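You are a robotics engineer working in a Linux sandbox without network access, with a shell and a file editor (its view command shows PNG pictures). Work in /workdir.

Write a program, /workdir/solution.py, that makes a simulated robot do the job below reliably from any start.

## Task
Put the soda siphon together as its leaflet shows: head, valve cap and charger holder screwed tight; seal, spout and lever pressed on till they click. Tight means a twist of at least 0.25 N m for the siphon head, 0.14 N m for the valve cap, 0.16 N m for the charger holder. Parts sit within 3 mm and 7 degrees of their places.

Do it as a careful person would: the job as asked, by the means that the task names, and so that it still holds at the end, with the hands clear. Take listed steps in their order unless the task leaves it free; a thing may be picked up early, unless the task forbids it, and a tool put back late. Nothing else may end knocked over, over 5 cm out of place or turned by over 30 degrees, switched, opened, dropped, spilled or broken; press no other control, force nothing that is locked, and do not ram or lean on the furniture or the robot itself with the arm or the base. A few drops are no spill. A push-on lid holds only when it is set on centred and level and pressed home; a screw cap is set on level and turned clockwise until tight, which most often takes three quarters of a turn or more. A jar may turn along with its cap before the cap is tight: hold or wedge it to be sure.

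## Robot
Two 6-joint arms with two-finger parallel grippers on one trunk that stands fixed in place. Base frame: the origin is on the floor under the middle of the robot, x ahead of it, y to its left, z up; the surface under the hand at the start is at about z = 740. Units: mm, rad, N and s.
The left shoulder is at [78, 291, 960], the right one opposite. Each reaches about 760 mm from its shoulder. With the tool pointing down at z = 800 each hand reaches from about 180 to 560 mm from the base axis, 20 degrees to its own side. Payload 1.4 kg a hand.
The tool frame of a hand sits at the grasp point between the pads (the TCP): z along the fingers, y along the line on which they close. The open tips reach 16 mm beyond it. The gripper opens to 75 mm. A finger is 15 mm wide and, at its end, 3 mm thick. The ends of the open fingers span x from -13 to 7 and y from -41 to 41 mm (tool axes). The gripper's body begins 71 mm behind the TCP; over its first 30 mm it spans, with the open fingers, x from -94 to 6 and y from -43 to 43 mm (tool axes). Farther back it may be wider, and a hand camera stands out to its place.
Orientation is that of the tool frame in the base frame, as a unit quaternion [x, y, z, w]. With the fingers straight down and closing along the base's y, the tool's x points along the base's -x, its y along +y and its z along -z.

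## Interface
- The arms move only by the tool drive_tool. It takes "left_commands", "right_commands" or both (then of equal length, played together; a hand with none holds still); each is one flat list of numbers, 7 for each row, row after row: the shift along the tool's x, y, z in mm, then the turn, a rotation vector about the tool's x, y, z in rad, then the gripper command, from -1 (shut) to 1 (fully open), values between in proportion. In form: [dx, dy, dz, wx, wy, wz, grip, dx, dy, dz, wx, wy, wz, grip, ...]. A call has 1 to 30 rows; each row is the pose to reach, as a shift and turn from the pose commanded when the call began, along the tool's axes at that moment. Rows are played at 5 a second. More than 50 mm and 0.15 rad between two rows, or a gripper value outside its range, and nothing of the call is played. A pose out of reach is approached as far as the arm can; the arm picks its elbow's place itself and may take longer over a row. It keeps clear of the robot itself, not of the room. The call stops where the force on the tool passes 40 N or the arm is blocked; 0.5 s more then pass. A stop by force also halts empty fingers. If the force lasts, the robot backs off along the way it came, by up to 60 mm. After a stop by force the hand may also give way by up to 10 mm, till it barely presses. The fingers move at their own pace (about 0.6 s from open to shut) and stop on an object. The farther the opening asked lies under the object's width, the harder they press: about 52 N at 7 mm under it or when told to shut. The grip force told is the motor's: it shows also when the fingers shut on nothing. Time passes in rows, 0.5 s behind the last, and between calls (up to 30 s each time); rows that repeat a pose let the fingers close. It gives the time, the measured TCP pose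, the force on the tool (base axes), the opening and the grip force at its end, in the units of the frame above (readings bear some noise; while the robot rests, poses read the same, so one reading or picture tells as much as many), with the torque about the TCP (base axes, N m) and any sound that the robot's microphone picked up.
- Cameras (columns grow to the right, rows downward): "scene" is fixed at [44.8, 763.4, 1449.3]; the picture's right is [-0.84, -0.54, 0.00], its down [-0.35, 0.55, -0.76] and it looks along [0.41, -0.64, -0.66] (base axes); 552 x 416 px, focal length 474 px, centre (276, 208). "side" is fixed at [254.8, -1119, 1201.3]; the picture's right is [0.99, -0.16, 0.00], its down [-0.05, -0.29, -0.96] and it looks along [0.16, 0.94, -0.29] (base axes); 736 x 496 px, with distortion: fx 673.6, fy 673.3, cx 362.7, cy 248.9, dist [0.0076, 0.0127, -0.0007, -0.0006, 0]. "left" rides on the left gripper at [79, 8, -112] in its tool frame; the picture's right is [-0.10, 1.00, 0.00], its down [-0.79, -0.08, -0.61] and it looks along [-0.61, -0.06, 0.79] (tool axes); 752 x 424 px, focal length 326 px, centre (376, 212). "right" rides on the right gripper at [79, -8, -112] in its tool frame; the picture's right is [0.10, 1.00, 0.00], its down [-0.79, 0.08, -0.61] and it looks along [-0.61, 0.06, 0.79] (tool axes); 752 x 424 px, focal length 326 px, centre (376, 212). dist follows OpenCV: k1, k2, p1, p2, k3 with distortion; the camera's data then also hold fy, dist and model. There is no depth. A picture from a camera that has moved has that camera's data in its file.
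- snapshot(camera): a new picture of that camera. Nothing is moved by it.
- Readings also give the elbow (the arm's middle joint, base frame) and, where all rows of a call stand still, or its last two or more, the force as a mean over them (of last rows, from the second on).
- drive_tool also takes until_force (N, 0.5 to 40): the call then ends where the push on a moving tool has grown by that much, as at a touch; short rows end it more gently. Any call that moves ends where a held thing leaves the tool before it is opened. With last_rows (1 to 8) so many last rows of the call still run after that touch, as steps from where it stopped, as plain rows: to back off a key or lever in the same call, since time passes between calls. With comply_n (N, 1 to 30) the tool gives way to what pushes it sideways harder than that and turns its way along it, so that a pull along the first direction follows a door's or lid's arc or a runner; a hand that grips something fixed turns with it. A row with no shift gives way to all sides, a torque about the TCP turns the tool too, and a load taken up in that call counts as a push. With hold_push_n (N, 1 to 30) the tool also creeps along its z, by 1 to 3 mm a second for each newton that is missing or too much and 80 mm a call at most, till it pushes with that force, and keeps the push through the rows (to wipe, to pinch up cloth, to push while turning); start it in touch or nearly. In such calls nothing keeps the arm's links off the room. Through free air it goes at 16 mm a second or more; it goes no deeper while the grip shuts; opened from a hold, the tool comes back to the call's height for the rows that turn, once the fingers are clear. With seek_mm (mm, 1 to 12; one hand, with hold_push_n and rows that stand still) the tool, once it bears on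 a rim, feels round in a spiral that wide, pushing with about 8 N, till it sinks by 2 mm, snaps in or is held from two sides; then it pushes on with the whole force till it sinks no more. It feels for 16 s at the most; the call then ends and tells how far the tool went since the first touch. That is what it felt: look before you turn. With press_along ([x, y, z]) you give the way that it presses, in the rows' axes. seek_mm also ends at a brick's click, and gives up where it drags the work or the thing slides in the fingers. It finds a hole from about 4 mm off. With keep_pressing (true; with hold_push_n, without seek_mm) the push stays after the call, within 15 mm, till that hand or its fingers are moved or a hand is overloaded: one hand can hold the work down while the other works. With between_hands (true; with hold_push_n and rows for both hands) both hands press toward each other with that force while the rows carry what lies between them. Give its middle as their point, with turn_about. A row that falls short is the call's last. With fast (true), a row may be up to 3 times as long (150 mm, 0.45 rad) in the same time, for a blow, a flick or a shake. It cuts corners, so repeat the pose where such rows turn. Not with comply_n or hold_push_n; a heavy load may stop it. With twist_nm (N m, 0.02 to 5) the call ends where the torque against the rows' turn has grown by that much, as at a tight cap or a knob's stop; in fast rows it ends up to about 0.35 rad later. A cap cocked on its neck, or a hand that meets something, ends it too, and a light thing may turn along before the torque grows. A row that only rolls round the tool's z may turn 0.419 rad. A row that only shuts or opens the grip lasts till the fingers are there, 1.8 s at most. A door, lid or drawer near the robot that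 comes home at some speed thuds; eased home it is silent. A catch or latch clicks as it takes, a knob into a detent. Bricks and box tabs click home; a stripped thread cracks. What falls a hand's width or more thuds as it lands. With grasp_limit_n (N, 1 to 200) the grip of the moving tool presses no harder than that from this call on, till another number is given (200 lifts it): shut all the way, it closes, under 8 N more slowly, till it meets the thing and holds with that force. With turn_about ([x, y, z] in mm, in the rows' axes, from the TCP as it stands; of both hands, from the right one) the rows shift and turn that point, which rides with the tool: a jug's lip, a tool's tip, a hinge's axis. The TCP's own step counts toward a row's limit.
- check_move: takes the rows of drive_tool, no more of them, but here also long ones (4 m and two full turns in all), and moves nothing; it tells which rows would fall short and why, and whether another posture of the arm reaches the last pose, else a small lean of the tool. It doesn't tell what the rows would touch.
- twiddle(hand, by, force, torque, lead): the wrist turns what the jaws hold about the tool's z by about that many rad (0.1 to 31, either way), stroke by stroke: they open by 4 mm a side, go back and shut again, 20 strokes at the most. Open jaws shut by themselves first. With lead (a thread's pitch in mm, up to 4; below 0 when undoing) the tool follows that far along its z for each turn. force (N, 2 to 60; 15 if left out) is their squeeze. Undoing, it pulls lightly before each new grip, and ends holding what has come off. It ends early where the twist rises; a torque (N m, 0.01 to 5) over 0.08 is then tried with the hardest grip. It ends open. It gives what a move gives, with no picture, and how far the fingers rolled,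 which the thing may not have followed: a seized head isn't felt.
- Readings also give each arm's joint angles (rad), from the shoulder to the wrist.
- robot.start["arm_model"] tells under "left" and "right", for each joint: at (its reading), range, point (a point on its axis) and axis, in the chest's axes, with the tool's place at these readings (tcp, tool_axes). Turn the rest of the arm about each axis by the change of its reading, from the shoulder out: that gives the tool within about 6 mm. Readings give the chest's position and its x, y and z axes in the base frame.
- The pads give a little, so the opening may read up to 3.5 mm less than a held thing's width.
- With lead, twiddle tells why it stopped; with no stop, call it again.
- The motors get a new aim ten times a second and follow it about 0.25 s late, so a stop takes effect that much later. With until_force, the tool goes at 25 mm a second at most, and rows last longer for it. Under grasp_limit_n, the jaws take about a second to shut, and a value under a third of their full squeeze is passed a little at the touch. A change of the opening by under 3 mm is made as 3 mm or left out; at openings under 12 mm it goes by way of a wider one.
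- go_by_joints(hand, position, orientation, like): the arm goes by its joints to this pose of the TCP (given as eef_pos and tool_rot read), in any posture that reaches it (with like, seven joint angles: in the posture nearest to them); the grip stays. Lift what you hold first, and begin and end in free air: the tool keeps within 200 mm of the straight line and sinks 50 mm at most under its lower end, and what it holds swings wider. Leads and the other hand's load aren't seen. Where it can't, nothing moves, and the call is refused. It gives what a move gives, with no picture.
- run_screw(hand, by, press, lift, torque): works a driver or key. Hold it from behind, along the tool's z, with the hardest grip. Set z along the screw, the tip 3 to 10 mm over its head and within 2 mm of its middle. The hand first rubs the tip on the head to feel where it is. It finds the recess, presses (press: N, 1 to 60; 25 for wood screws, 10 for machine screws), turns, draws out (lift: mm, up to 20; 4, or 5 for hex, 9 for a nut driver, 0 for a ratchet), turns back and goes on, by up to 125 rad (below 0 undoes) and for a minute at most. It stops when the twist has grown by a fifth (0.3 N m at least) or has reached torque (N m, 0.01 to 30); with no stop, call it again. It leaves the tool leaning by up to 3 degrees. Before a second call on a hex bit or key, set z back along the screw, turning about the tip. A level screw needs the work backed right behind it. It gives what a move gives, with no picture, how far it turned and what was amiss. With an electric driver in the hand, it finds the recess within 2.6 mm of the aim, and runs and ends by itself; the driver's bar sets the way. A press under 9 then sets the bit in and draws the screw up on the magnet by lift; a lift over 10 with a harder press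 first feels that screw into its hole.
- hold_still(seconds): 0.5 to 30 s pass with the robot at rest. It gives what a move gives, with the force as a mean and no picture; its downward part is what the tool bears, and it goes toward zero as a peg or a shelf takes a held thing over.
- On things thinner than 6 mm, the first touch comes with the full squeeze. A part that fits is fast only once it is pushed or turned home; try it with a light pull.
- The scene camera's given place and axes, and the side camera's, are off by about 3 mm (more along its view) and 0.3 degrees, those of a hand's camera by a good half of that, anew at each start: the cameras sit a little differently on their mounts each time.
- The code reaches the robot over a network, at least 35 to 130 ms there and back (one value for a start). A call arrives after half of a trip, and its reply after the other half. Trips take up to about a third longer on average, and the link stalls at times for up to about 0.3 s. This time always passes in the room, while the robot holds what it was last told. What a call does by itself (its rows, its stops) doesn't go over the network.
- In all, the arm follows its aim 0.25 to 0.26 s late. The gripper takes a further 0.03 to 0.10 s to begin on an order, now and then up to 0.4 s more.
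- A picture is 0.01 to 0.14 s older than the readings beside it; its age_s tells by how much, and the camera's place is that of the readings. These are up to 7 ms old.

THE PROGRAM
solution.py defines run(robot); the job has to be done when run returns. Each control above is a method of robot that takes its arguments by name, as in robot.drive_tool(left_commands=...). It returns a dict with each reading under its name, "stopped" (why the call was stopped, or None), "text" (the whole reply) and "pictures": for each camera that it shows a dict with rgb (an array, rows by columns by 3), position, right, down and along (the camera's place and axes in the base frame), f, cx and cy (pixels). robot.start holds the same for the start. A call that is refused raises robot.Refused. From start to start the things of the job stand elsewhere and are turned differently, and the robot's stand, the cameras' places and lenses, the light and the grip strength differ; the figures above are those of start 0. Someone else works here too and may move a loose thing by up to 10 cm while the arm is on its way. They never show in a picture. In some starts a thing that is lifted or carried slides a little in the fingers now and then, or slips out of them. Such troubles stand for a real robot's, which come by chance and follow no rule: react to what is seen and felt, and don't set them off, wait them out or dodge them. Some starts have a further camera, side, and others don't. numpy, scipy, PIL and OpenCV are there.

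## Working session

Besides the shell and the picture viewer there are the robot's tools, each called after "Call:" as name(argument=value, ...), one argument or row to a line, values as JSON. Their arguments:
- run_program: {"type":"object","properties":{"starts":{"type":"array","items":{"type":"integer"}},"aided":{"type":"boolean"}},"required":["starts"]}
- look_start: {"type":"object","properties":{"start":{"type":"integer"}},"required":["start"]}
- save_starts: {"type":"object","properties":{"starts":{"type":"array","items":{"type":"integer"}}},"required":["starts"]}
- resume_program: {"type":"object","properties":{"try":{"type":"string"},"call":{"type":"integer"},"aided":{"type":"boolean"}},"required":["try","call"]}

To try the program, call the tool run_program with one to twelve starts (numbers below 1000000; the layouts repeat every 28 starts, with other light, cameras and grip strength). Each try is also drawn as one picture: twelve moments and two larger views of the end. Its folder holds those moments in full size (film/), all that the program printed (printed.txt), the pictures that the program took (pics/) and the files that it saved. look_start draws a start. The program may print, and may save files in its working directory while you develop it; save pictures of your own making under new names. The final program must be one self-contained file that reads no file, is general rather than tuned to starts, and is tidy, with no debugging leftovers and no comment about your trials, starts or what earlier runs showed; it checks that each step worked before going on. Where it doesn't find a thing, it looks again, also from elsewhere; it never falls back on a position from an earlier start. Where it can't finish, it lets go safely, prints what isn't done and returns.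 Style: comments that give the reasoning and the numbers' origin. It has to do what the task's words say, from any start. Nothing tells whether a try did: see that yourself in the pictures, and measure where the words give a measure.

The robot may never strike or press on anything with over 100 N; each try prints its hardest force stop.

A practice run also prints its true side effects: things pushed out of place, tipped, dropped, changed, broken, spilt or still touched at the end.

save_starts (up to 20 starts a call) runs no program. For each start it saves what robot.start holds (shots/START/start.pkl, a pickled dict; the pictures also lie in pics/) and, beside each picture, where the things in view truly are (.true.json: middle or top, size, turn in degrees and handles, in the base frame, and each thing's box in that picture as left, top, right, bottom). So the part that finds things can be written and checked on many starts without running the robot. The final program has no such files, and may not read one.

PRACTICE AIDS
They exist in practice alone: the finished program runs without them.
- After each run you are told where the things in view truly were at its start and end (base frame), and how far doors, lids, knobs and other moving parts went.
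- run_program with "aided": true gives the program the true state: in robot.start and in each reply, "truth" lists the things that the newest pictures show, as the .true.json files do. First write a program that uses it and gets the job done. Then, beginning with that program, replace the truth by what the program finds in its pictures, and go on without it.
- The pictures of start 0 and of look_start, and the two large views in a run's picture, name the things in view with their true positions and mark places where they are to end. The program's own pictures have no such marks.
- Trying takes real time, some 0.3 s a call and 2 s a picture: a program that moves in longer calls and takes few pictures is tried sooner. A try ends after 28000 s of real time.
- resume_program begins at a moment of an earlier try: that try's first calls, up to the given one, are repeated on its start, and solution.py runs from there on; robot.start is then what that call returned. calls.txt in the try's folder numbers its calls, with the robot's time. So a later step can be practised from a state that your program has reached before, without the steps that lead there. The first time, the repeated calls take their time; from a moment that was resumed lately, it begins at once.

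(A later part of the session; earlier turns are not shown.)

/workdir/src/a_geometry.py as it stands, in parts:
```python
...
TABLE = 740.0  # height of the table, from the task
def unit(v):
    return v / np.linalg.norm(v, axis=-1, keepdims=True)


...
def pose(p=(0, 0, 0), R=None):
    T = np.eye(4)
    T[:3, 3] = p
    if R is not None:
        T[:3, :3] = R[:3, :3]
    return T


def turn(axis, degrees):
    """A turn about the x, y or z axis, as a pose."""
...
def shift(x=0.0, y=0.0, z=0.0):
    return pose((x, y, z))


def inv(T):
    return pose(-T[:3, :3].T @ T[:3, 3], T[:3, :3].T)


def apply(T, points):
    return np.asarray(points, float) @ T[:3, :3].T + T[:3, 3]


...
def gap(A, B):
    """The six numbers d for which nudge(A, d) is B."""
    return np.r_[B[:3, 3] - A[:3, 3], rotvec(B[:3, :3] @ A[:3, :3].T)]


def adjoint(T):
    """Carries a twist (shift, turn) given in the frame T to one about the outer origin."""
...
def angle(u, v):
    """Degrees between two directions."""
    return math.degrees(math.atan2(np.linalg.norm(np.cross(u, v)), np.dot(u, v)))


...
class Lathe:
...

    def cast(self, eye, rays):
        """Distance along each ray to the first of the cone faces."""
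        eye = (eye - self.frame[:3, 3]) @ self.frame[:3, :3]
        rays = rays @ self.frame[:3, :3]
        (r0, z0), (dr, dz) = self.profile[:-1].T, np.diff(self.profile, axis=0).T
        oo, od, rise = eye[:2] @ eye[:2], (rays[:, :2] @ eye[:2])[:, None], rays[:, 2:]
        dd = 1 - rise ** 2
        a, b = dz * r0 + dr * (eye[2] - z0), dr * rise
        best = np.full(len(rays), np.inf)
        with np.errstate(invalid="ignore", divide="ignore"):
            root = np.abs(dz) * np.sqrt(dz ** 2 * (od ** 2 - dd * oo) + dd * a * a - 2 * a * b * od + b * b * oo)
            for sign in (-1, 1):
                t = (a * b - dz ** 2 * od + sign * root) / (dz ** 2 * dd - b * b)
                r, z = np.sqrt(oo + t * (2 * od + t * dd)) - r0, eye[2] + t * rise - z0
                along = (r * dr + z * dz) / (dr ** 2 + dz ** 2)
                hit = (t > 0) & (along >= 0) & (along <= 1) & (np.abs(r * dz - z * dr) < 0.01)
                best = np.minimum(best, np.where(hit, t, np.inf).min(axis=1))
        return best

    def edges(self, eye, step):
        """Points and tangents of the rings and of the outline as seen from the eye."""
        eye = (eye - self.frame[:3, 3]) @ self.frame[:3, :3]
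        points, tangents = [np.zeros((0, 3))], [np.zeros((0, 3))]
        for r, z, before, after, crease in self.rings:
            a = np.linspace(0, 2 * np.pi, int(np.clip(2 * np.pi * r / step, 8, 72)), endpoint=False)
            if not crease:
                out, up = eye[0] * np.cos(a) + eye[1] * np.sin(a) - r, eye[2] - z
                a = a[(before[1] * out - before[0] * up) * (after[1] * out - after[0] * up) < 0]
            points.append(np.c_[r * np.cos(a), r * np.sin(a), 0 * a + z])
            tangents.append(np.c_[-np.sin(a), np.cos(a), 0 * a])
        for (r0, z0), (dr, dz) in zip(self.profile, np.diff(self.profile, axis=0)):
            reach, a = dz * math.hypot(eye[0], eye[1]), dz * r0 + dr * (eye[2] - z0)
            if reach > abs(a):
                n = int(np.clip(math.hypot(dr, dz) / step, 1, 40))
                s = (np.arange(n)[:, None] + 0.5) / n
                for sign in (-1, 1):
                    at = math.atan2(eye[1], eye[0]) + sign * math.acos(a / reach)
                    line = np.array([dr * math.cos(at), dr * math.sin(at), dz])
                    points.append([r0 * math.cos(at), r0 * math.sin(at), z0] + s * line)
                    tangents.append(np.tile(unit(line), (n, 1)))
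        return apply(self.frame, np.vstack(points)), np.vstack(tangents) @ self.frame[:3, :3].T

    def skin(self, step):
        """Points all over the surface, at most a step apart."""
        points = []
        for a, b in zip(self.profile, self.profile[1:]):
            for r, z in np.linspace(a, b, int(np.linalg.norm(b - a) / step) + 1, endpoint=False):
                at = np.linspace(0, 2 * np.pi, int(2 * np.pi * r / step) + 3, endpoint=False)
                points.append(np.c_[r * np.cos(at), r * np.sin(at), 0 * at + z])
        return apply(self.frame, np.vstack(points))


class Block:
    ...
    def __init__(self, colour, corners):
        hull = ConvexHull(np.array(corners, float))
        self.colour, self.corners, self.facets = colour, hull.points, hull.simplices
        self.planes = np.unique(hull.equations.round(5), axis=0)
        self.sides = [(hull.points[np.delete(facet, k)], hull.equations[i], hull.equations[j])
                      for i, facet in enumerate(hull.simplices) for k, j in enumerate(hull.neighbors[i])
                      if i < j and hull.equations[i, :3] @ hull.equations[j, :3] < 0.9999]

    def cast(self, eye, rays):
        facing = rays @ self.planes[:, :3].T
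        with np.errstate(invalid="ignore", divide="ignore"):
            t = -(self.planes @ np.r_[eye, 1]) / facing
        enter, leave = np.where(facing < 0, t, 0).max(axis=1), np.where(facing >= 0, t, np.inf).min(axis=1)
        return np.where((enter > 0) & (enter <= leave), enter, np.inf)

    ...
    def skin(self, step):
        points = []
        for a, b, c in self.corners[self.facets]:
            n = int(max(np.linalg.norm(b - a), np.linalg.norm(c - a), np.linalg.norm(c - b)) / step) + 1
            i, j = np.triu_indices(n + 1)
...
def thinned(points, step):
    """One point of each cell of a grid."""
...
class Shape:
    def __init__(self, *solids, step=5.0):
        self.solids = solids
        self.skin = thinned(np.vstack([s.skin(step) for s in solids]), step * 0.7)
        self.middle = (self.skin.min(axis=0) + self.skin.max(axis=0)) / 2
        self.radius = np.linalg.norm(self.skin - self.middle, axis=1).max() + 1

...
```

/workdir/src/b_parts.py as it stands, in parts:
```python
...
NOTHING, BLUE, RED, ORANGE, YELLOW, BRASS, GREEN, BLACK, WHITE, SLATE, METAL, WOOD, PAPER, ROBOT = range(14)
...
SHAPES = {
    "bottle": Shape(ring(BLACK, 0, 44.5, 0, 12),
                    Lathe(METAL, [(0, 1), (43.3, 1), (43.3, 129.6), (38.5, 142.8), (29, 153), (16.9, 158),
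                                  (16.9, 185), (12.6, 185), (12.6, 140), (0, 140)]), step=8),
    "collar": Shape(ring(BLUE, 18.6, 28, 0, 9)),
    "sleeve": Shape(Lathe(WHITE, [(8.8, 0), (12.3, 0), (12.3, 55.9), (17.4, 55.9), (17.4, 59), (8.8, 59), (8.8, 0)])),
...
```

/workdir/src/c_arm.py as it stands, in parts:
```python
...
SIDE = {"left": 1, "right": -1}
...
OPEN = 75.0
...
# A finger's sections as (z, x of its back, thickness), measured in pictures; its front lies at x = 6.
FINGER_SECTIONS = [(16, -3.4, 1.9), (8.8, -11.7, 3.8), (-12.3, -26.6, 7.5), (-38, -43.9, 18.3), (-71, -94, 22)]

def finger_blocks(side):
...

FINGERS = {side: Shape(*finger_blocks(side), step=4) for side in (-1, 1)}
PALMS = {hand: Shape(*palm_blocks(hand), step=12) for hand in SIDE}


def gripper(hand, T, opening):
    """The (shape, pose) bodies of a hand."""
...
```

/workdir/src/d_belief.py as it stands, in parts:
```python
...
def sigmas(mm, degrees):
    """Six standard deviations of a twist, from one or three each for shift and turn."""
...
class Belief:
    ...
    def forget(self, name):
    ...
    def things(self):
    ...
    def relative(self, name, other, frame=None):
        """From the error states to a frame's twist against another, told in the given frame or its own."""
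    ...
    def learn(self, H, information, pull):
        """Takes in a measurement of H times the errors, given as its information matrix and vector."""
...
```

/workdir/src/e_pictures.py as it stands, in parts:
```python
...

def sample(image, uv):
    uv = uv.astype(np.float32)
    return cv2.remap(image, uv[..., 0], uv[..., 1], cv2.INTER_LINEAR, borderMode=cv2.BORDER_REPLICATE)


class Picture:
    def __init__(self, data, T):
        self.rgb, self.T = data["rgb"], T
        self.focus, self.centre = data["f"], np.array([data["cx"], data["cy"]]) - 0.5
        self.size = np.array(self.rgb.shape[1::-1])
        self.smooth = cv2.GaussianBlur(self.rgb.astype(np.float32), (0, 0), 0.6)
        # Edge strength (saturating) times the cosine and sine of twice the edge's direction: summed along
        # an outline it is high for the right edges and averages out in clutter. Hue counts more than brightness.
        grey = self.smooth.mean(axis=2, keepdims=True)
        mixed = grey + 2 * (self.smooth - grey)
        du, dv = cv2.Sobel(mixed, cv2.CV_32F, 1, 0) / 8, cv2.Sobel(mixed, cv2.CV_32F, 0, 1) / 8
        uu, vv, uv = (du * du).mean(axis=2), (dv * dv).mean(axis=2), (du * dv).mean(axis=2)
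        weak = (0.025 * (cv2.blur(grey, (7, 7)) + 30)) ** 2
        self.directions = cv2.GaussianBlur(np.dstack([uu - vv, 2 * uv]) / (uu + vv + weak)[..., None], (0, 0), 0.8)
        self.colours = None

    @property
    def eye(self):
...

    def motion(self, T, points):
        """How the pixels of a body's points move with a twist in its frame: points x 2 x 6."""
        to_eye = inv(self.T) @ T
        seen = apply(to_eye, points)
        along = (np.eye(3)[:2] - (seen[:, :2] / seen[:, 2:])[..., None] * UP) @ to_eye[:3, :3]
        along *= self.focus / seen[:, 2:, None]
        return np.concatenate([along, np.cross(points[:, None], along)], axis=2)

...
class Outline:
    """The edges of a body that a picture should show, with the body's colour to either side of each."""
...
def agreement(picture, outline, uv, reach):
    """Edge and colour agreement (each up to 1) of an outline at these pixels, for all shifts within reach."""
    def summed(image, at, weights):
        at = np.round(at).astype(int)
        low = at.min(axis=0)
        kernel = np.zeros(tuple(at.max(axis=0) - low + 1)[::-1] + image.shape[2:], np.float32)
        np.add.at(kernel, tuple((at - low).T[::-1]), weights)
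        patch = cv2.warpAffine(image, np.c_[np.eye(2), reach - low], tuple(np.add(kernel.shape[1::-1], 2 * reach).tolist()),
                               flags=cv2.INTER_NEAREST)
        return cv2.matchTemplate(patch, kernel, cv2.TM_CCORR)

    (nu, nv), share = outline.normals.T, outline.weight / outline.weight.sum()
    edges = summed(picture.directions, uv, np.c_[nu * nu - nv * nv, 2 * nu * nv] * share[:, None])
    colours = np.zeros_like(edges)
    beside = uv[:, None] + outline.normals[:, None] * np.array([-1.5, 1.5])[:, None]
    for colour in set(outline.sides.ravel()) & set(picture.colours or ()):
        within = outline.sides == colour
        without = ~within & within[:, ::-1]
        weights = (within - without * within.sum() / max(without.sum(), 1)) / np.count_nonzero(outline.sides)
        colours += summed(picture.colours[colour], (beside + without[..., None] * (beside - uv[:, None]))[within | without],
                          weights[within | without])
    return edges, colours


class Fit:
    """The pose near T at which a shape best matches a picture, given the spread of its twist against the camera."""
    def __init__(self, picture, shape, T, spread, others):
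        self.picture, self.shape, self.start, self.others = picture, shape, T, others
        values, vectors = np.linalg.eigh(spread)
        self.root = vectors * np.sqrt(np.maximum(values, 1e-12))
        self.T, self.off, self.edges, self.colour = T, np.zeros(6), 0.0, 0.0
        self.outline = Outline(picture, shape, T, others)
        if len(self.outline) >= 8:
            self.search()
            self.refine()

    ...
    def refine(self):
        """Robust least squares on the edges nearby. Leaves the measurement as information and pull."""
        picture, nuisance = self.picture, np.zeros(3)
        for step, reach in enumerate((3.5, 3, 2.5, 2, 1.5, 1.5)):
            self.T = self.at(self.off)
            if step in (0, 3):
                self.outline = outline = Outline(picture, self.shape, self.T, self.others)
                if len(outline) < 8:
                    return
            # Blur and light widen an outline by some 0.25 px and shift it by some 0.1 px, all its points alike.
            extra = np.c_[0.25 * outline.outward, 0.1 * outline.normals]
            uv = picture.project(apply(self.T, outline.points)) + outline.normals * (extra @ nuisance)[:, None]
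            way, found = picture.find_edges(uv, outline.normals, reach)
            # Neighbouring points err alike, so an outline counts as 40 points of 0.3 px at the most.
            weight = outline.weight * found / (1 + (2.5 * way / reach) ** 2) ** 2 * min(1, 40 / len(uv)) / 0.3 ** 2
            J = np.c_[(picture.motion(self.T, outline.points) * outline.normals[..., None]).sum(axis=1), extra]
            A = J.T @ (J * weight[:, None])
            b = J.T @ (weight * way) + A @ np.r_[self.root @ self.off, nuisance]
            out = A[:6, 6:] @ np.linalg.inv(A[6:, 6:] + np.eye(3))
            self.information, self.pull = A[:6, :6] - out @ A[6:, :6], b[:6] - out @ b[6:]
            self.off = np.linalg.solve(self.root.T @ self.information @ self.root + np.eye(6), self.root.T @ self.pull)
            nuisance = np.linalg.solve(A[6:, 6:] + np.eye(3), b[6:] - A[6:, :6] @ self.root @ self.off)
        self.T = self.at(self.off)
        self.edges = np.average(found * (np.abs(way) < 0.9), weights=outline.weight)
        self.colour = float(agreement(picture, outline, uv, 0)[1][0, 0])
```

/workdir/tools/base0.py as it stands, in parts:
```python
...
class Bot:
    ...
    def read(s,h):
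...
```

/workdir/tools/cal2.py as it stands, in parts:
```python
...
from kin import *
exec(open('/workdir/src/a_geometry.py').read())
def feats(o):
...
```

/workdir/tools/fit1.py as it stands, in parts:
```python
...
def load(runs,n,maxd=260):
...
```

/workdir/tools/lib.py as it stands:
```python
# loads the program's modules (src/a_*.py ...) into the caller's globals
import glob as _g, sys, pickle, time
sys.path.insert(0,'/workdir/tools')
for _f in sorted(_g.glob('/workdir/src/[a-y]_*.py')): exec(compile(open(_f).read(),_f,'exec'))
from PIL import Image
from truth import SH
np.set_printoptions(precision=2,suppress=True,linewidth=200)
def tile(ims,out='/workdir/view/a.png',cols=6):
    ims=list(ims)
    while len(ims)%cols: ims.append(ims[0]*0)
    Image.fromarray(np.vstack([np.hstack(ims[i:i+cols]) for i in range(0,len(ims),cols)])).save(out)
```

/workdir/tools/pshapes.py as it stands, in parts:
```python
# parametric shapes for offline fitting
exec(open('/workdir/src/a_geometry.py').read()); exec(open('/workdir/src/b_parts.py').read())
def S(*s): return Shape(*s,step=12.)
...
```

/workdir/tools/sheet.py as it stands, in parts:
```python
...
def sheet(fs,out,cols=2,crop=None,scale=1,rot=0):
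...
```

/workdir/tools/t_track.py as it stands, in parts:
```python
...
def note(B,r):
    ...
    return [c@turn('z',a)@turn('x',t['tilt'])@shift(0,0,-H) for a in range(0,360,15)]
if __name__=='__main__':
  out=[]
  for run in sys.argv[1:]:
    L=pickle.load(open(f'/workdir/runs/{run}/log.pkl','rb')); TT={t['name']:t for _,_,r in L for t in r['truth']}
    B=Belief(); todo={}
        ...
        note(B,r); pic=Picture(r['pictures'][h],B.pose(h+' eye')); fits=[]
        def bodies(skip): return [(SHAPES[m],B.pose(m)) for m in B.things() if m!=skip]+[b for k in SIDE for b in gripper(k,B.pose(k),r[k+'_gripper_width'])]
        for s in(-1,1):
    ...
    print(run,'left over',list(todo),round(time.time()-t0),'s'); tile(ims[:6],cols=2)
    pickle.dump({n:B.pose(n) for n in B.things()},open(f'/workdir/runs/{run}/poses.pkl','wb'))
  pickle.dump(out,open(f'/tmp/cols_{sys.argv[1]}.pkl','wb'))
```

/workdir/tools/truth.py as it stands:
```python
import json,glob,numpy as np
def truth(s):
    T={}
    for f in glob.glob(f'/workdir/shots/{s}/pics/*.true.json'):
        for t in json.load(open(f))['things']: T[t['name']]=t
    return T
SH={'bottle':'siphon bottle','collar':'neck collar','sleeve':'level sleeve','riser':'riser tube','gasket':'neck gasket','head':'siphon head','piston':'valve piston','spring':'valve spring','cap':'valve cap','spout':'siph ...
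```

View /workdir/view/a.png

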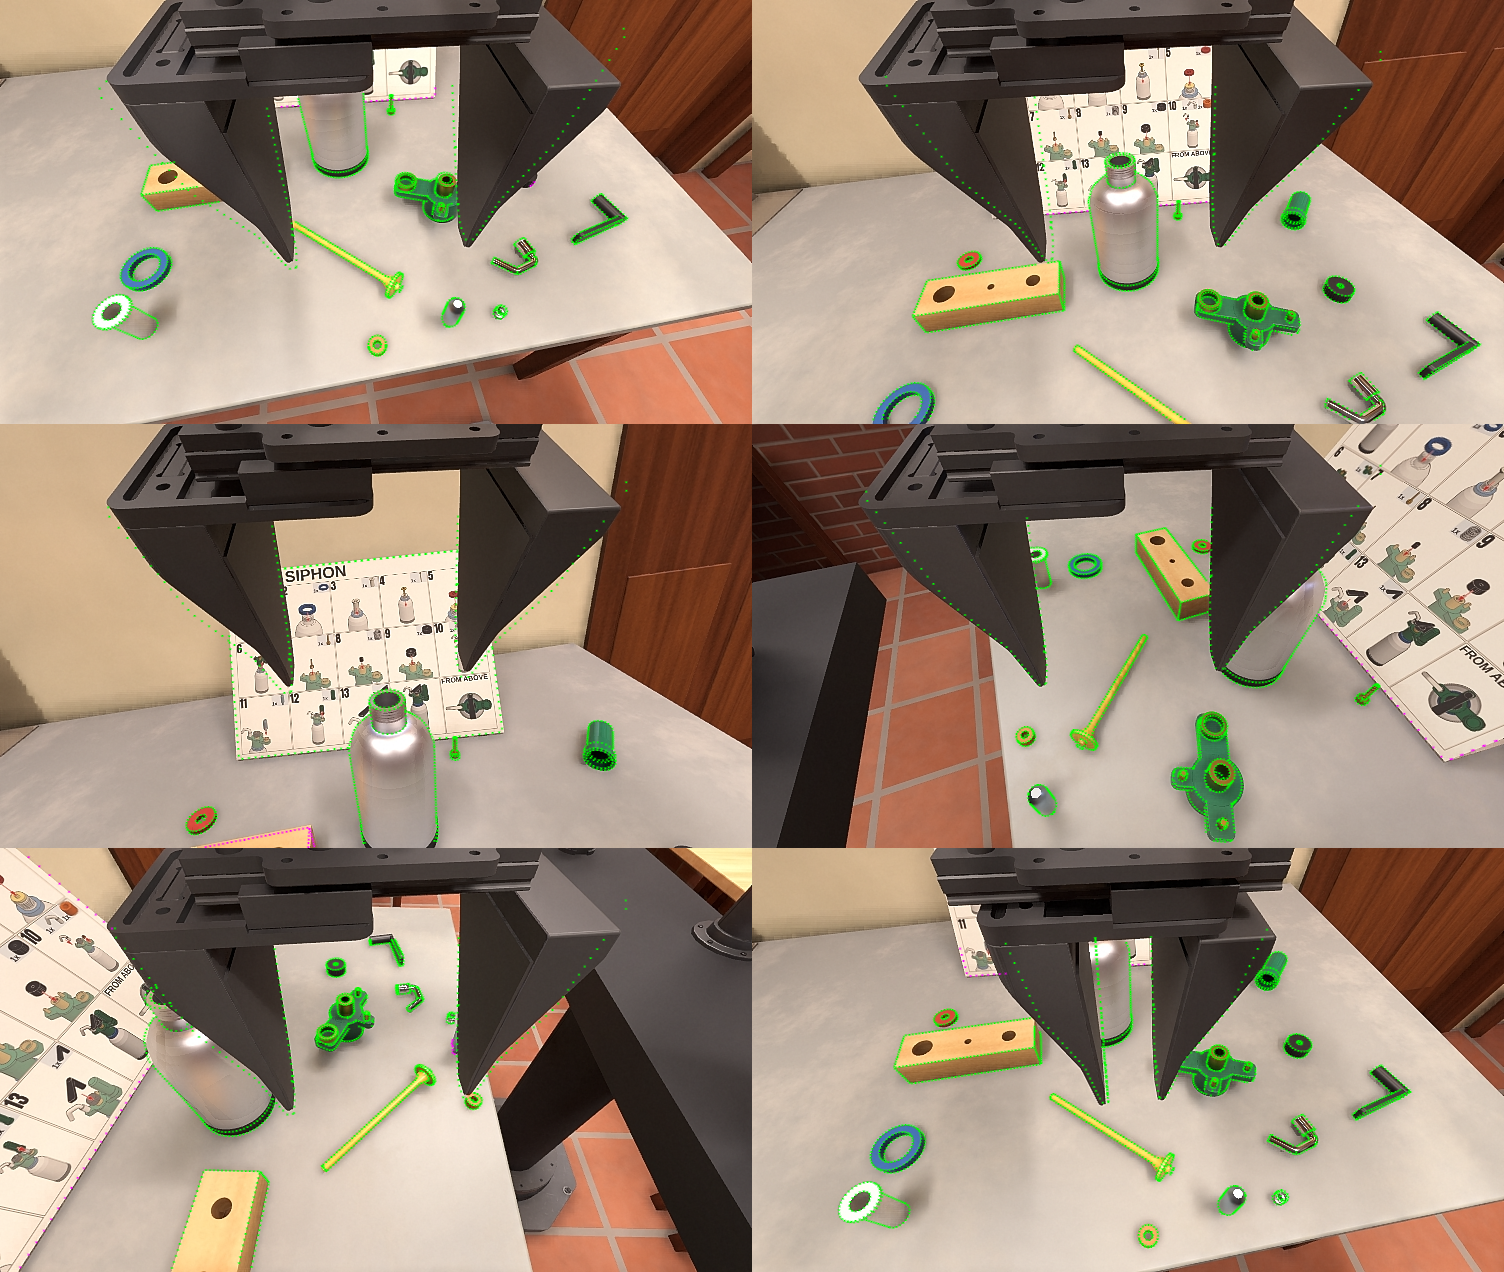

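```bash
cd /workdir
(python3 tools/t_track.py 010_start2800 010_start2801 010_start2803 010_start2804 010_start2808 & python3 tools/t_track.py 010_start2809 010_start2811 010_start2814 010_start2823 010_start2824; wait) && python3 - <<'E'
exec(open('/workdir/tools/lib.py').read())
D=pickle.load(open('/tmp/cols_010_start2800.pkl','rb'))+pickle.load(open('/tmp/cols_010_start2809.pkl','rb'))
N='NOTHING BLUE RED ORANGE YELLOW BRASS GREEN BLACK WHITE SLATE METAL WOOD PAPER ROBOT'.split()
tab={}
for run,h,t,cols in D: tab.setdefault((run,h),[]).append(np.median(t,0)) if len(t)>100 else 0
print({k[0][-4:]+k[1][0]:(np.median(v,0).round().astype(int).tolist(),int(np.min(v,0)[1]),int(np.max(v,0)[1])) for k,v in tab.items()})
C={}
for run,h,t,cols in D:
    if len(t)<100: continue
    w=np.median(t,0); C.setdefault('table',[]).append(t/w)
    for n,c,rgb in cols:
        for k in set(c): C.setdefault(n+' '+N[k],[]).append(rgb[c==k]/w)
for k,v in sorted(C.items()):
    x=np.vstack(v); hsv=cv2.cvtColor(x[None].astype(np.float32),cv2.COLOR_RGB2HSV)[0]; hsv[:,0]=(hsv[:,0]+60)%360-60
    p=np.percentile(hsv,[2,10,50,90,98],axis=0); print(f'{k:16s}{len(x):6d} H',p[:,0].round().astype(int),'S',p[:,1],'V',p[:,2])
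E
```

```text
010_start2800 left over [] 6 s
010_start2801 left over [] 7 s
010_start2803 left over [] 5 s
010_start2804 left over [] 6 s
010_start2808 left over [] 5 s
010_start2809 left over [] 7 s
010_start2811 left over [] 6 s
010_start2814 left over [] 6 s
010_start2823 left over [] 6 s
010_start2824 left over [] 5 s
{'2800l': ([164, 152, 141], 147, 167), '2800r': ([160, 140, 126], 134, 154), '2801l': ([171, 163, 152], 136, 178), '2801r': ([169, 159, 146], 135, 185), '2803l': ([211, 195, 180], 175, 203), '2803r': ([198, 184, 173], 146, 190), '2804l': ([189, 177, 157], 158, 192), '2804r': ([201, 189, 169], 173, 214), '2808l': ([182, 159, 143], 79, 170), '2808r': ([210, 193, 176], 161, 206), '2809l': ([166, 149, 133], 139, 164), '2809r': ([162, 147, 135], 107, 171), '2811l': ([166, 154, 139], 142, 160), '2811r': ([175, 167, 150], 140, 178), '2814l': ([158, 143, 130], 131, 155), '2814r': ([154, 142, 132], 138, 166), '2823l': ([173, 172, 162], 164, 184), '2823r': ([187, 177, 163], 166, 186), '2824l': ([159, 159, 154], 147, 168), '2824r': ([165, 161, 154], 155, 167)}
block WOOD       24418 H [29 31 34 39 46] S [0.31 0.37 0.47 0.57 0.68] V [0.3  0.56 1.03 1.38 1.46]
bottle BLACK       523 H [-33   4  33 125 263] S [0.01 0.02 0.08 0.22 0.48] V [0.07 0.11 0.17 0.31 0.49]
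bottle METAL     23556 H [-47 -17  28 254 287] S [0.01 0.01 0.05 0.15 0.25] V [0.39 0.57 0.77 0.94 1.48]
cap BLACK        18475 H [-53 -37  13 261 292] S [0.02 0.03 0.06 0.11 0.22] V [0.12 0.17 0.32 0.45 0.64]
charger SLATE    10220 H [ 21 193 205 214 232] S [0.03 0.07 0.16 0.23 0.35] V [0.34 0.46 0.67 0.89 1.6 ]
collar BLUE       8789 H [216 217 219 221 224] S [0.29 0.46 0.63 0.68 0.71] V [0.26 0.43 0.93 1.22 1.4 ]
gasket RED        5561 H [2 3 4 5 7] S [0.55 0.6  0.65 0.7  0.77] V [0.49 0.71 1.06 1.2  1.26]
head BRASS        5081 H [ 27  36  47  88 113] S [0.44 0.54 0.69 0.86 0.98] V [0.08 0.2  0.43 0.64 0.85]
head GREEN       16207 H [134 143 151 155 158] S [0.24 0.35 0.51 0.62 0.66] V [0.21 0.33 0.56 0.71 0.81]
holder GREEN     20533 H [139 147 153 157 170] S [0.26 0.39 0.56 0.64 0.75] V [0.18 0.35 0.65 0.85 1.25]
leaflet PAPER     5541 H [ 33  40  54 134 170] S [0.02 0.03 0.07 0.15 0.29] V [0.35 0.62 1.15 1.35 1.42]
lever BLACK      13331 H [-52 -29  33 268 293] S [0.01 0.02 0.05 0.12 0.26] V [0.12 0.19 0.36 0.59 0.77]
piston BRASS      4718 H [33 35 38 42 52] S [0.31 0.46 0.64 0.76 0.83] V [0.44 0.5  0.65 0.93 1.24]
riser YELLOW     12967 H [39 42 46 52 58] S [0.41 0.51 0.64 0.75 0.85] V [0.48 0.73 1.14 1.39 1.51]
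seal ORANGE       7713 H [18 22 25 29 34] S [0.48 0.58 0.7  0.86 0.94] V [0.41 0.57 1.04 1.35 1.44]
sleeve WHITE     19699 H [-26  10  37 215 267] S [0.01 0.02 0.05 0.13 0.21] V [0.37 0.61 0.93 1.47 1.74]
spout METAL      13085 H [-38  -1  27 229 277] S [0.01 0.03 0.15 0.44 0.63] V [0.27 0.36 0.59 0.96 1.23]
spring METAL      3391 H [-50 -23 210 265 292] S [0.01 0.02 0.05 0.12 0.19] V [0.46 0.57 0.84 1.28 1.57]
table           171879 H [-24  15 137 219 263] S [0.   0.01 0.02 0.21 0.54] V [0.41 0.72 1.01 1.18 1.36]
```

```bash
cd /workdir && python3 - <<'E'
s=open('src/e_pictures.py').read()
s=s.replace('''def sample(image, uv):''','''# Ranges of hue (degrees), saturation and brightness, with the table taken as white of brightness 1.
# They hold some 90 % of each colour's pixels in ten lightings. Metal and white have no colour to go by.
COLOURS = {
    BLUE: ((208, 232), (0.38, 1), (0.2, 9)), RED: ((-10, 12), (0.45, 1), (0.35, 9)),
    ORANGE: ((14, 34), (0.48, 1), (0.38, 9)), BRASS: ((30, 70), (0.35, 1), (0.15, 1.25)),
    YELLOW: ((38, 62), (0.38, 1), (0.45, 9)), WOOD: ((26, 46), (0.28, 0.7), (0.4, 9)),
    GREEN: ((120, 178), (0.22, 1), (0.12, 9)), BLACK: ((-60, 300), (0, 0.35), (0, 0.58)),
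    SLATE: ((180, 240), (0.07, 0.4), (0.3, 1.15)),
}


def sample(image, uv):''')
s=s.replace('''        self.colours = None

''','''        self.steep = uu + vv > weak
        self.colours, self.bare = {}, None

    def balance(self, white):
        """Sorts the pixels by colour, given that of the table."""
        hsv = cv2.cvtColor(self.smooth / np.float32(white), cv2.COLOR_RGB2HSV)
        hsv[..., 0] = (hsv[..., 0] + 60) % 360 - 60
        for colour, ranges in COLOURS.items():
            self.colours[colour] = cv2.inRange(hsv, *np.array(ranges, float).T.copy()).astype(np.float32) / 255
        self.bare = (hsv[..., 1] < 0.2) & (hsv[..., 2] > 0.45) & ~self.steep

''')
s=s.replace("set(picture.colours or ())","set(picture.colours)")
s=s.replace('''    def motion(self, T, points):''','''    def on_plane(self, uv, height):
        """Where pixels meet a level plane; far away if they look above it."""
        rays = self.rays(uv)
        return self.eye + rays * (height - self.eye[2]) / np.minimum(rays[:, 2:], -1e-3)

    def motion(self, T, points):''')
s=s.replace('''        self.colour = float(agreement(picture, outline, uv, 0)[1][0, 0])
''','''        self.colour = float(agreement(picture, outline, uv, 0)[1][0, 0])

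    def apart(self):
        """The share of bare table just outside the outline."""
        outline = self.outline
        around = (outline.uv + 4 * outline.normals * outline.outward[:, None])[outline.outward != 0]
        around = around[np.isinf(self.shape.cast(self.T, self.picture.eye, self.picture.rays(around))[0])]
        u, v = np.clip(around, 0, self.picture.size - 1).astype(int).T
        return self.picture.bare[v, u].sum() / max(len(u), 1)
''')
open('src/e_pictures.py','w').write(s)
s=open('src/c_arm.py').read()
s=s.replace("(-38, -43.9, 18.3), (-71, -94, 22)]","(-38, -43.9, 18.3), (-54, -64, 25),\n                   (-71, -94, 25)]")
s=s.replace('''FINGERS = {side: Shape(*finger_blocks(side), step=4) for side in (-1, 1)}
''','''FINGERS = {side: Shape(*finger_blocks(side), step=4) for side in (-1, 1)}
FINGERTIPS = {side: Shape(*finger_blocks(side)[:3]) for side in (-1, 1)}
''')
open('src/c_arm.py','w').write(s)
s=open('src/b_parts.py').read()
s+='''
ROUND = set(SHAPES) - {"head", "spout", "lever", "block", "leaflet"}

# How each may rest on the table, as its turn about its x axis; the usual way first. The odd angles
# are those of a part lying on its wide end and its narrow one.
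RESTS = {
    "bottle": [0], "collar": [0], "sleeve": [0, 84.8, 180], "riser": [86], "gasket": [0], "head": [0],
    "piston": [0, 98.4], "spring": [0, 90], "cap": [0, 180, 90], "spout": [92, -92], "seal": [0, 90],
    "charger": [0, 90], "holder": [92.6, 0], "lever": [90, -90], "block": [0], "leaflet": [0],
}


def resting(name, tilt, x, y, degrees):
    """The pose of a thing on the table with its middle over (x, y)."""
    T = turn("z", degrees) @ turn("x", tilt)
    middle = apply(T, SHAPES[name].middle)
    return shift(x - middle[0], y - middle[1], TABLE - apply(T, SHAPES[name].skin)[:, 2].min()) @ T
'''
open('src/b_parts.py','w').write(s)
s=open('src/a_geometry.py').read()
s=s.replace('''        self.skin = thinned(np.vstack([s.skin(step) for s in solids]), step * 0.7)
        self.middle = (self.skin.min(axis=0) + self.skin.max(axis=0)) / 2
''','''        points = np.vstack([s.skin(step) for s in solids])
        self.skin = np.vstack([thinned(points, step * 0.7), thinned(points[ConvexHull(points).vertices], step * 0.4)])
        self.middle = (points.min(axis=0) + points.max(axis=0)) / 2
''')
open('src/a_geometry.py','w').write(s)
E
cat > src/f_sight.py <<'E'


# ---------------------------------------------------------------------------
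# Finding things on the table and following them
# ---------------------------------------------------------------------------

# The colour that leads to each thing (None: any small patch of edges). Things are sought in this order,
# the unmistakable ones first, so that they are accounted for when the plain ones are sought.
CUES = {"head": GREEN, "collar": BLUE, "gasket": RED, "block": WOOD, "riser": YELLOW, "holder": GREEN,
        "leaflet": PAPER, "bottle": BLACK, "seal": ORANGE, "cap": BLACK, "lever": BLACK, "piston": BRASS,
        "sleeve": None, "charger": SLATE, "spout": None, "spring": None}


def level_frame(name, T):
    """The base's axes at a thing's middle."""
    return pose(apply(T, SHAPES[name].middle))


def resting_spread(name, T, mm, degrees):
    """The spread of a thing that may have slid and turned on the table."""
    flat = abs(T[2, 2]) > 0.99
    A = adjoint(inv(T) @ level_frame(name, T))
    return A @ np.diag(sigmas((mm, mm, 0.05 if flat else 0.5), (*[0.05 if flat else 1.5] * 2, degrees)) ** 2) @ A.T


class Sight(Belief):
    def __init__(self):
        super().__init__()
        self.opening = dict.fromkeys(SIDE, OPEN)
        self.whites = {hand: [] for hand in SIDE}

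    def bodies(self, *but):
        return ([(SHAPES[name], self.pose(name)) for name in self.things() if name not in but]
                + [body for hand in SIDE for body in gripper(hand, self.pose(hand), self.opening[hand])])

    def state(self):
        return {hand: (self.read[hand], self.q[hand], self.opening[hand]) for hand in SIDE}

    def restore(self, state):
        for hand, (T, q, self.opening[hand]) in state.items():
            self.note(hand, T, q)

    def develop(self, hand, data):
        """A picture with the state of the arms it was taken in."""
        picture = Picture(data, self.pose(hand + " eye"))
        picture.hand, picture.state = hand, self.state()
        uv = np.mgrid[4:picture.size[0]:12, 4:picture.size[1]:12].reshape(2, -1).T
        x, y, _ = picture.on_plane(uv, TABLE).T
        uv = uv[(np.abs(x - 480) < 200) & (np.abs(y) < 420)]
        uv = uv[np.isinf(cast(self.bodies(), picture.eye, picture.rays(uv))[0])]
        if len(uv) > 100 or not self.whites[hand]:
            self.whites[hand].append(np.median(picture.smooth[uv[:, 1], uv[:, 0]], axis=0))
        picture.balance(np.median(self.whites[hand], axis=0))
        return picture

    def recall(self, picture):
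        """Goes back to the moment of a picture; gives the name of its camera."""
        self.restore(picture.state)
        picture.T = self.pose(picture.hand + " eye")
        return picture.hand + " eye"

    def see_fingers(self, picture):
        """Learns how the camera sits on its hand."""
        for side in (-1, 1):
            eye, hand = self.recall(picture), picture.hand
            T = self.pose(hand) @ shift(y=side * self.opening[hand] / 2)
            H = self.relative(hand, eye, T)
            fit = Fit(picture, FINGERTIPS[side], T, H @ self.P @ H.T, [])
            if fit.edges > 0.6:
                self.learn(H, fit.information / 4, fit.pull / 4)

    def see(self, picture, names):
        """Learns from the named things in a picture. Tells of each in view whether it was where it should be."""
        seen = {}
        for name in [name for name in CUES if name in names and name in self.parent]:
            H = self.relative(name, self.recall(picture))
            fit = Fit(picture, SHAPES[name], self.pose(name), H @ self.P @ H.T, self.bodies(name))
            if fit.edges > 0.5 and fit.outline.shown > 0.2 and fit.off @ fit.off < 30 and (fit.colour > 0.2 or not fit.tinted):
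                self.learn(H, fit.information, fit.pull)
                seen[name] = True
            elif fit.outline.shown > 0.6 and len(fit.outline) >= 16:
                seen[name] = False
        return seen

    def leads(self, picture, name):
        """Places on the table that are worth a try for a thing, each with how far off it may be."""
        if name == "leaflet":
            return [((x, y), 40) for x in range(640, 941, 100) for y in range(-300, 301, 100)]
        shape, cue = SHAPES[name], CUES[name]
        mask = picture.colours[cue] > 0 if cue else picture.steep
        v, u = np.nonzero(mask[::2, ::2])
        x, y, _ = picture.on_plane(2 * np.c_[u, v], TABLE + 10).T
        u, v = (a[(x > 130) & (x < 900) & (np.abs(y) < 720)] for a in (u, v))
        free = np.isinf(cast(self.bodies(name), picture.eye, picture.rays(2 * np.c_[u, v]))[0])
        mask = np.zeros(mask[::2, ::2].shape, np.uint8)
        mask[v[free], u[free]] = 1
        _, _, boxes, middles = cv2.connectedComponentsWithStats(cv2.dilate(mask, np.ones((2, 2), np.uint8)))
        leads = []
        for (_, _, width, height, area), uv in zip(boxes[1:], 2 * middles[1:] - 1):
            size = 44 if name == "bottle" else shape.radius
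            at = picture.on_plane(uv[None], TABLE + (6 if name == "bottle" else min(shape.middle[2], 15)))[0]
            across = 2 * math.hypot(width, height) * np.linalg.norm(at - picture.eye) / picture.focus
            if area >= 7 and 0.6 * size < across < 4.5 * size + 10:
                leads.append((at[:2], 0.35 * size + 2))
        return leads

    def guesses(self, picture, name):
        """The poses of a thing that one picture suggests."""
        self.recall(picture)
        shape, others, fits = SHAPES[name], self.bodies(name), []
        for at, doubt in self.leads(picture, name):
            tried = []
            for tilt in RESTS[name]:
                fixed = name == "leaflet" or name in ROUND and tilt % 180 == 0
                for degrees in [0] if fixed else range(0, 360, 10 if shape.radius > 60 else 20):
                    T = resting(name, tilt, *at, degrees)
                    outline = Outline(picture, shape, T, others if fixed else [])
                    if len(outline) >= 8 and outline.shown > 0.4:
                        reach = int(2 * doubt * picture.focus / np.linalg.norm(T[:3, 3] - picture.eye))
                        tried.append((sum(agreement(picture, outline, outline.uv, min(reach, 70))).max(), T))
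            for score, T in sorted(tried, key=lambda entry: -entry[0])[:2]:
                if score > 0.25:
                    fits.append(Fit(picture, shape, T, resting_spread(name, T, doubt, 7), others))
        fits = [fit for fit in fits if fit.edges > 0.5 and fit.outline.shown > 0.4]
        return [fit.T for fit in sorted(fits, key=lambda fit: -self.evidence(name, fit))[:2] if self.evidence(name, fit) > 0]

    def evidence(self, name, fit):
        """How much a fit speaks for (above zero) or against a thing being there."""
        if len(fit.outline) < 8:
            return 0.0
        apart = 1 if name in ("leaflet", "bottle") else min(fit.apart() / 0.7, 1)
        colour = min(fit.colour / 0.5, 1) if fit.tinted else 1
        return (fit.edges * apart * max(colour, 0) - 0.45) * fit.outline.shown

    def find(self, names, pictures):
        """Seeks things in some pictures, and keeps for each the guess that all of them support best."""
        now = self.state()
        for name in [name for name in CUES if name in names]:
            self.forget(name)
            best, found = 0.15, None
            for source in pictures:
                for T in self.guesses(source, name):
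                    if found is not None and np.abs(gap(T, found) / sigmas(3, 5)).max() < 1:
                        continue
                    spread, total = resting_spread(name, T, 3, 3) + self.spread(self.recall(source), None, T), 0
                    for picture in pictures:
                        doubt = spread + self.spread(self.recall(picture), None, T)
                        total += self.evidence(name, Fit(picture, SHAPES[name], T, doubt, self.bodies()))
                    if total > best:
                        best, found, first = total, T, source
            if found is not None:
                self.add(name, None, found, resting_spread(name, found, 12, 4))
                for picture in sorted(pictures, key=lambda picture: picture is not first):
                    self.see(picture, [name])
        self.restore(now)
E
python3 - <<'E'
s=open('/workdir/src/e_pictures.py').read()
s=s.replace('''        self.T, self.off, self.edges, self.colour = T, np.zeros(6), 0.0, 0.0
''','''        self.T, self.off, self.edges, self.colour = T, np.zeros(6), 0.0, 0.0
        self.tinted = all(solid.colour in COLOURS for solid in shape.solids)
''')
open('/workdir/src/e_pictures.py','w').write(s)
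E
cat > tools/t_find.py <<'E'
exec(open('/workdir/tools/t_track.py').read().split("if __name__")[0])
for run in sys.argv[1:]:
    L=pickle.load(open(f'/workdir/runs/{run}/log.pkl','rb')); TP=pickle.load(open(f'/workdir/runs/{run}/poses.pkl','rb'))
    B=Sight(); pics=[]; t0=time.time()
    for tag,h,r in L:
        if tag!='survey': continue
        note(B,r); B.opening={k:r[k+'_gripper_width'] for k in SIDE}; pics.append(B.develop(h,r['pictures'][h])); B.see_fingers(pics[-1])
    tt={}
    for n in CUES:
        t=time.time(); B.find([n],pics); tt[n]=round(time.time()-t)
    # compare after a rigid alignment
    N=[n for n in B.things() if n in TP]; a=np.array([apply(B.pose(n),SHAPES[n].middle) for n in N]); b=np.array([apply(TP[n],SHAPES[n].middle) for n in N])
    k=np.linalg.norm(a-b,axis=1)<25; k[[i for i,n in enumerate(N) if n=='leaflet']]=False
    u,_,vt=np.linalg.svd((b[k]-b[k].mean(0))[:,:2].T@(a[k]-a[k].mean(0))[:,:2]); G=np.eye(4); G[:2,:2]=u@vt; G[:2,3]=b[k].mean(0)[:2]-G[:2,:2]@a[k].mean(0)[:2]
    e=np.linalg.norm(apply(G,a)-b,axis=1); an=[angle((G@B.pose(n))[:3,2],TP[n][:3,2]) if n in ROUND else np.degrees(np.linalg.norm(gap(G@B.pose(n),TP[n])[3:])) for n in N]
    print(run,round(time.time()-t0),'s','MISSING',[n for n in TP if n not in N],'extra',[n for n in B.things() if n not in TP],'med',np.median(e).round(1),'bad',{n:(round(x,1),round(y)) for n,x,y in zip(N,e,an) if x>2 or (y>3 and n!='block')},{n:t for n,t in tt.items() if t>4})
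E
(python3 tools/t_find.py 010_start2800 010_start2801 010_start2803 010_start2804 010_start2808 & python3 tools/t_find.py 010_start2809 010_start2811 010_start2814 010_start2823 010_start2824; wait) 2>&1 | sed 's/np.float64//g'
```

```text
Still running in the background as job /tmp/bash_jobs.1000/9882d7ab43c2 (pid 2628).
```

```bash
cd /workdir && cat /tmp/bash_jobs.1000/9882d7ab43c2/stdout; kill -- -$(cat /tmp/bash_jobs.1000/9882d7ab43c2/pid); sleep 1; cat > /tmp/p.py <<'E'
exec(open('/workdir/tools/t_track.py').read().split("if __name__")[0])
run='010_start2803'
L=pickle.load(open(f'/workdir/runs/{run}/log.pkl','rb'))
B=Sight(); pics=[]
for tag,h,r in L:
    if tag!='survey': continue
    note(B,r); B.opening={k:r[k+'_gripper_width'] for k in SIDE}; pics.append(B.develop(h,r['pictures'][h])); B.see_fingers(pics[-1])
for n in CUES:
    c=[]
    for p in pics: B.recall(p); c.append(len(B.leads(p,n)))
    print(n,c,flush=True)
import cProfile
cProfile.run("B.find(['head'],pics)",sort='cumtime')
E
timeout 200 python3 /tmp/p.py | head -50
```

```text
010_start2809 127 s MISSING [] extra [] med 0.6 bad {'spout': ((2.9), 3)} {'head': 17, 'block': 9, 'holder': 6, 'leaflet': 9, 'seal': 7, 'cap': 12, 'lever': 21, 'sleeve': 9, 'spout': 19, 'spring': 5}
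010_start2811 106 s MISSING [] extra ['leaflet'] med 0.6 bad {} {'head': 15, 'block': 10, 'riser': 6, 'leaflet': 7, 'cap': 7, 'lever': 15, 'sleeve': 8, 'charger': 7, 'spout': 15}
010_start2814 105 s MISSING [] extra [] med 0.8 bad {} {'head': 18, 'block': 8, 'riser': 5, 'holder': 5, 'leaflet': 8, 'cap': 10, 'lever': 13, 'sleeve': 8, 'spout': 14}
010_start2823 111 s MISSING [] extra ['leaflet'] med 0.9 bad {} {'head': 10, 'block': 13, 'riser': 5, 'leaflet': 8, 'seal': 8, 'cap': 11, 'lever': 14, 'sleeve': 9, 'spout': 18}
010_start2824 114 s MISSING [] extra ['leaflet'] med 0.3 bad {} {'head': 11, 'block': 14, 'leaflet': 10, 'cap': 13, 'lever': 16, 'sleeve': 8, 'spout': 15}
010_start2800 122 s MISSING [] extra [] med 0.8 bad {} {'head': 18, 'block': 8, 'riser': 5, 'leaflet': 10, 'seal': 5, 'cap': 8, 'lever': 13, 'sleeve': 12, 'spout': 25, 'spring': 6}
010_start2801 127 s MISSING [] extra [] med 0.6 bad {} {'head': 9, 'block': 14, 'leaflet': 6, 'cap': 14, 'lever': 28, 'sleeve': 9, 'charger': 5, 'spout': 19}
010_start2803 110 s MISSING [] extra [] med 0.6 bad {} {'head': 18, 'block': 8, 'leaflet': 10, 'seal': 7, 'cap': 10, 'lever': 13, 'sleeve': 8, 'spout': 16}
010_start2804 107 s MISSING [] extra ['leaflet'] med 0.3 bad {} {'head': 11, 'block': 10, 'riser': 6, 'leaflet': 8, 'seal': 6, 'cap': 8, 'lever': 13, 'sleeve': 9, 'spout': 19, 'spring': 5}
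010_start2808 130 s MISSING ['leaflet', 'spout', 'holder', 'lever'] extra [] med 1.2 bad {'bottle': ((3.0), 0), 'piston': ((17.5), 98), 'spring': ((1.5), 89)} {'head': 17, 'block': 10, 'holder': 5, 'seal': 5, 'cap': 13, 'lever': 21, 'sleeve': 9, 'charger': 12, 'spout': 17, 'spring': 5}
head [1, 3, 3, 4, 2, 2, 4, 3, 1, 1]
collar [1, 1, 0, 2, 0, 0, 0, 0, 0, 0]
gasket [1, 1, 1, 1, 1, 29, 9, 0, 11, 12]
block [2, 2, 1, 2, 1, 6, 2, 0, 0, 2]
riser [1, 3, 0, 1, 1, 1, 2, 0, 0, 0]
holder [1, 5, 3, 5, 4, 2, 5, 3, 1, 1]
leaflet [28, 28, 28, 28, 28, 28, 28, 28, 28, 28]
bottle [17, 11, 9, 17, 15, 18, 17, 9, 8, 9]
seal [16, 7, 1, 28, 21, 51, 9, 0, 14, 19]
cap [30, 13, 15, 30, 23, 19, 18, 11, 9, 24]
lever [16, 11, 7, 15, 13, 16, 16, 6, 8, 8]
piston [6, 5, 2, 5, 7, 5, 5, 1, 0, 5]
sleeve [13, 11, 6, 11, 11, 11, 5, 7, 8, 10]
charger [5, 6, 5, 6, 5, 8, 1, 9, 0, 10]
spout [13, 11, 6, 11, 11, 11, 5, 7, 8, 10]
spring [8, 8, 7, 14, 14, 9, 6, 12, 9, 13]
         11155552 function calls (11153195 primitive calls) in 21.531 seconds

   Ordered by: cumulative time

   ncalls  tottime  percall  cumtime  percall filename:lineno(function)
        1    0.000    0.000   21.531   21.531 {built-in method builtins.exec}
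        1    0.000    0.000   21.531   21.531 <string>:1(<module>)
        1    0.003    0.003   21.531   21.531 f_sight.py:135(find)
       10    0.025    0.002   13.490    1.349 f_sight.py:107(guesses)
     1233    0.225    0.000   13.138    0.011 e_pictures.py:93(__init__)
      147    0.004    0.000    9.863    0.067 e_pictures.py:149(__init__)
     1233    0.054    0.000    6.685    0.005 a_geometry.py:251(edges)
     1754    0.313    0.000    6.658    0.004 e_pictures.py:122(agreement)
     5262    0.116    0.000    6.242    0.001 e_pictures.py:124(summed)
     3613    0.388    0.000    5.920    0.002 a_geometry.py:239(cast)
     5262    5.246    0.001    5.246    0.001 {matchTemplate}
     3699    1.071    0.000    4.210    0.001 a_geometry.py:195(edges)
      111    0.188    0.002    4.131    0.037 e_pictures.py:164(search)
      111    0.056    0.001    3.989    0.036 e_pictures.py:182(refine)
     6520    2.811    0.000    3.678    0.001 a_geometry.py:125(cast)
   284980    2.142    0.000    3.047    0.000 _index_tricks_impl.py:344(__getitem__)
   130292    2.558    0.000    2.558    0.000 {method 'reduce' of 'numpy.ufunc' objects}
     6165    0.644    0.000    2.391    0.000 a_geometry.py:144(edges)
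     6908    0.464    0.000    1.730    0.000 a_geometry.py:188(cast)
    29279    0.018    0.000    1.409    0.000 {method 'min' of 'numpy.ndarray' objects}
    29279    0.009    0.000    1.392    0.000 _methods.py:45(_amin)
     1243    0.020    0.000    1.123    0.001 a_geometry.py:257(cast)
   181563    0.457    0.000    0.853    0.000 _linalg.py:2623(norm)
    15430    0.010    0.000    0.635    0.000 {method 'max' of 'numpy.ndarray' objects}
    15430    0.005    0.000    0.625    0.000 _methods.py:41(_amax)
    65705    0.134    0.000    0.538    0.000 a_geometry.py:17(unit)
     5262    0.491    0.000    0.491    0.000 {warpAffine}
       10    0.000    0.000    0.432    0.043 f_sight.py:72(see)
    63072    0.233    0.000    0.420    0.000 _shape_base_impl.py:1211(tile)bash: kill: (-2628) - No such process
```

```bash
cd /workdir && python3 - <<'E'
s=open('src/a_geometry.py').read()
old=s[s.index("        self.sides = [(hull.points"):s.index("    def cast(self, eye, rays):\n        facing")]
s=s.replace(old,'''        sides = [(hull.points[np.delete(facet, k)], hull.equations[[i, j]])
                 for i, facet in enumerate(hull.simplices) for k, j in enumerate(hull.neighbors[i])
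                 if i < j and hull.equations[i, :3] @ hull.equations[j, :3] < 0.9999]
        self.ends, self.faces = (np.array(column) for column in zip(*sides))

''')
old=s[s.index("        points, tangents = [np.zeros((0, 3))], [np.zeros((0, 3))]\n        for (a, b), one"):s.index("    def skin(self, step):\n        points = []\n        for a, b, c")]
s=s.replace(old,'''        outline = (self.faces[..., :3] @ eye + self.faces[..., 3]).prod(axis=1) < 0
        sharp = self.faces[..., :3].prod(axis=1).sum(axis=1) < 0.6
        starts, ways = self.ends[:, 0], self.ends[:, 1] - self.ends[:, 0]
        counts = np.minimum(np.linalg.norm(ways, axis=1) / step, 40).astype(int) * (outline | sharp)
        side = np.repeat(np.arange(len(counts)), counts)
        share = (np.arange(len(side)) - (np.cumsum(counts) - counts)[side] + 0.5) / counts[side]
        return starts[side] + share[:, None] * ways[side], unit(ways[side])

''')
old=s[s.index("        points, tangents = [np.zeros((0, 3))], [np.zeros((0, 3))]\n        for r, z, before"):s.index("        return apply(self.frame, np.vstack(points)), np.vstack(tangents)")]
s=s.replace(old,'''        found = [np.zeros((6, 0))]
        for r, z, before, after, crease in self.rings:
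            count = min(max(int(2 * np.pi * r / step), 8), 72)
            a = np.arange(count) * (2 * np.pi / count)
            c, s = np.cos(a), np.sin(a)
            out, up = eye[0] * c + eye[1] * s - r, eye[2] - z
            outline = (before[1] * out - before[0] * up) * (after[1] * out - after[0] * up) < 0
            found.append(np.array([r * c, r * s, 0 * a + z, -s, c, 0 * a])[:, outline | crease])
        for (r0, z0), (dr, dz) in zip(self.profile, np.diff(self.profile, axis=0)):
            reach, a, length = dz * math.hypot(eye[0], eye[1]), dz * r0 + dr * (eye[2] - z0), math.hypot(dr, dz)
            if reach > abs(a):
                count = min(max(int(length / step), 1), 40)
                share = (np.arange(count) + 0.5) / count
                for sign in (-1, 1):
                    at = math.atan2(eye[1], eye[0]) + sign * math.acos(a / reach)
                    c, s, r, one = math.cos(at), math.sin(at), r0 + share * dr, np.full(count, 1 / length)
                    found.append(np.array([r * c, r * s, z0 + share * dz, dr * c * one, dr * s * one, dz * one]))
        found = np.hstack(found).T
''').replace("return apply(self.frame, np.vstack(points)), np.vstack(tangents) @ self.frame[:3, :3].T","return apply(self.frame, found[:, :3]), found[:, 3:] @ self.frame[:3, :3].T")
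open('src/a_geometry.py','w').write(s)
s=open('src/f_sight.py').read()
s=s.replace('''        for (_, _, width, height, area), uv in zip(boxes[1:], 2 * middles[1:] - 1):
''','''        for (left, top, width, height, area), uv in zip(boxes[1:], 2 * middles[1:] - 1):
            around = picture.bare[max(2 * top - 8, 0):2 * (top + height) + 6, max(2 * left - 8, 0):2 * (left + width) + 6]
            rim = np.r_[around[0], around[-1], around[:, 0], around[:, -1]].mean()
''').replace("if area >= 7 and 0.6","if area >= 7 and rim > 0.4 and 0.6")
s=s.replace('''                        best, found, first = total, T, source
''','''                        best, found, first = total, T, source
                if best > 1:
                    break
''')
open('src/f_sight.py','w').write(s)
s=open('src/e_pictures.py').read()
old=s[s.index("        at = np.round(at).astype(int)\n"):s.index("    (nu, nv), share")]
s=s.replace(old,'''        at = np.round(at).astype(int)
        low, span = at.min(axis=0), 2 * reach + 1
        patch = cv2.warpAffine(image, np.c_[np.eye(2), reach - low], tuple((np.ptp(at, axis=0) + span).tolist()),
                               flags=cv2.INTER_NEAREST)
        u, v = (at - low).T
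        windows = np.lib.stride_tricks.sliding_window_view(patch, (span, span), axis=(0, 1))[v, u]
        return np.tensordot(weights.astype(np.float32), windows, weights.ndim)

''')
open('src/e_pictures.py','w').write(s)
E
export OPENBLAS_NUM_THREADS=1; timeout 250 python3 tools/t_find.py 010_start2803 | sed 's/np.float64//g'; python3 - <<'E'
import sys; sys.path.insert(0,'/workdir/tools')
from sheet import sheet
import glob
fs=[f for f in sorted(glob.glob('/workdir/runs/010_start2808/pics/*.png')) if '000' not in f]
sheet(fs,'/workdir/view/a.png',cols=3,scale=0.65,rot=180)
E
```

```text
010_start2803 25 s MISSING [] extra [] med 0.6 bad {'leaflet': ((2.3), 0)} {'leaflet': 6, 'sleeve': 5}
```

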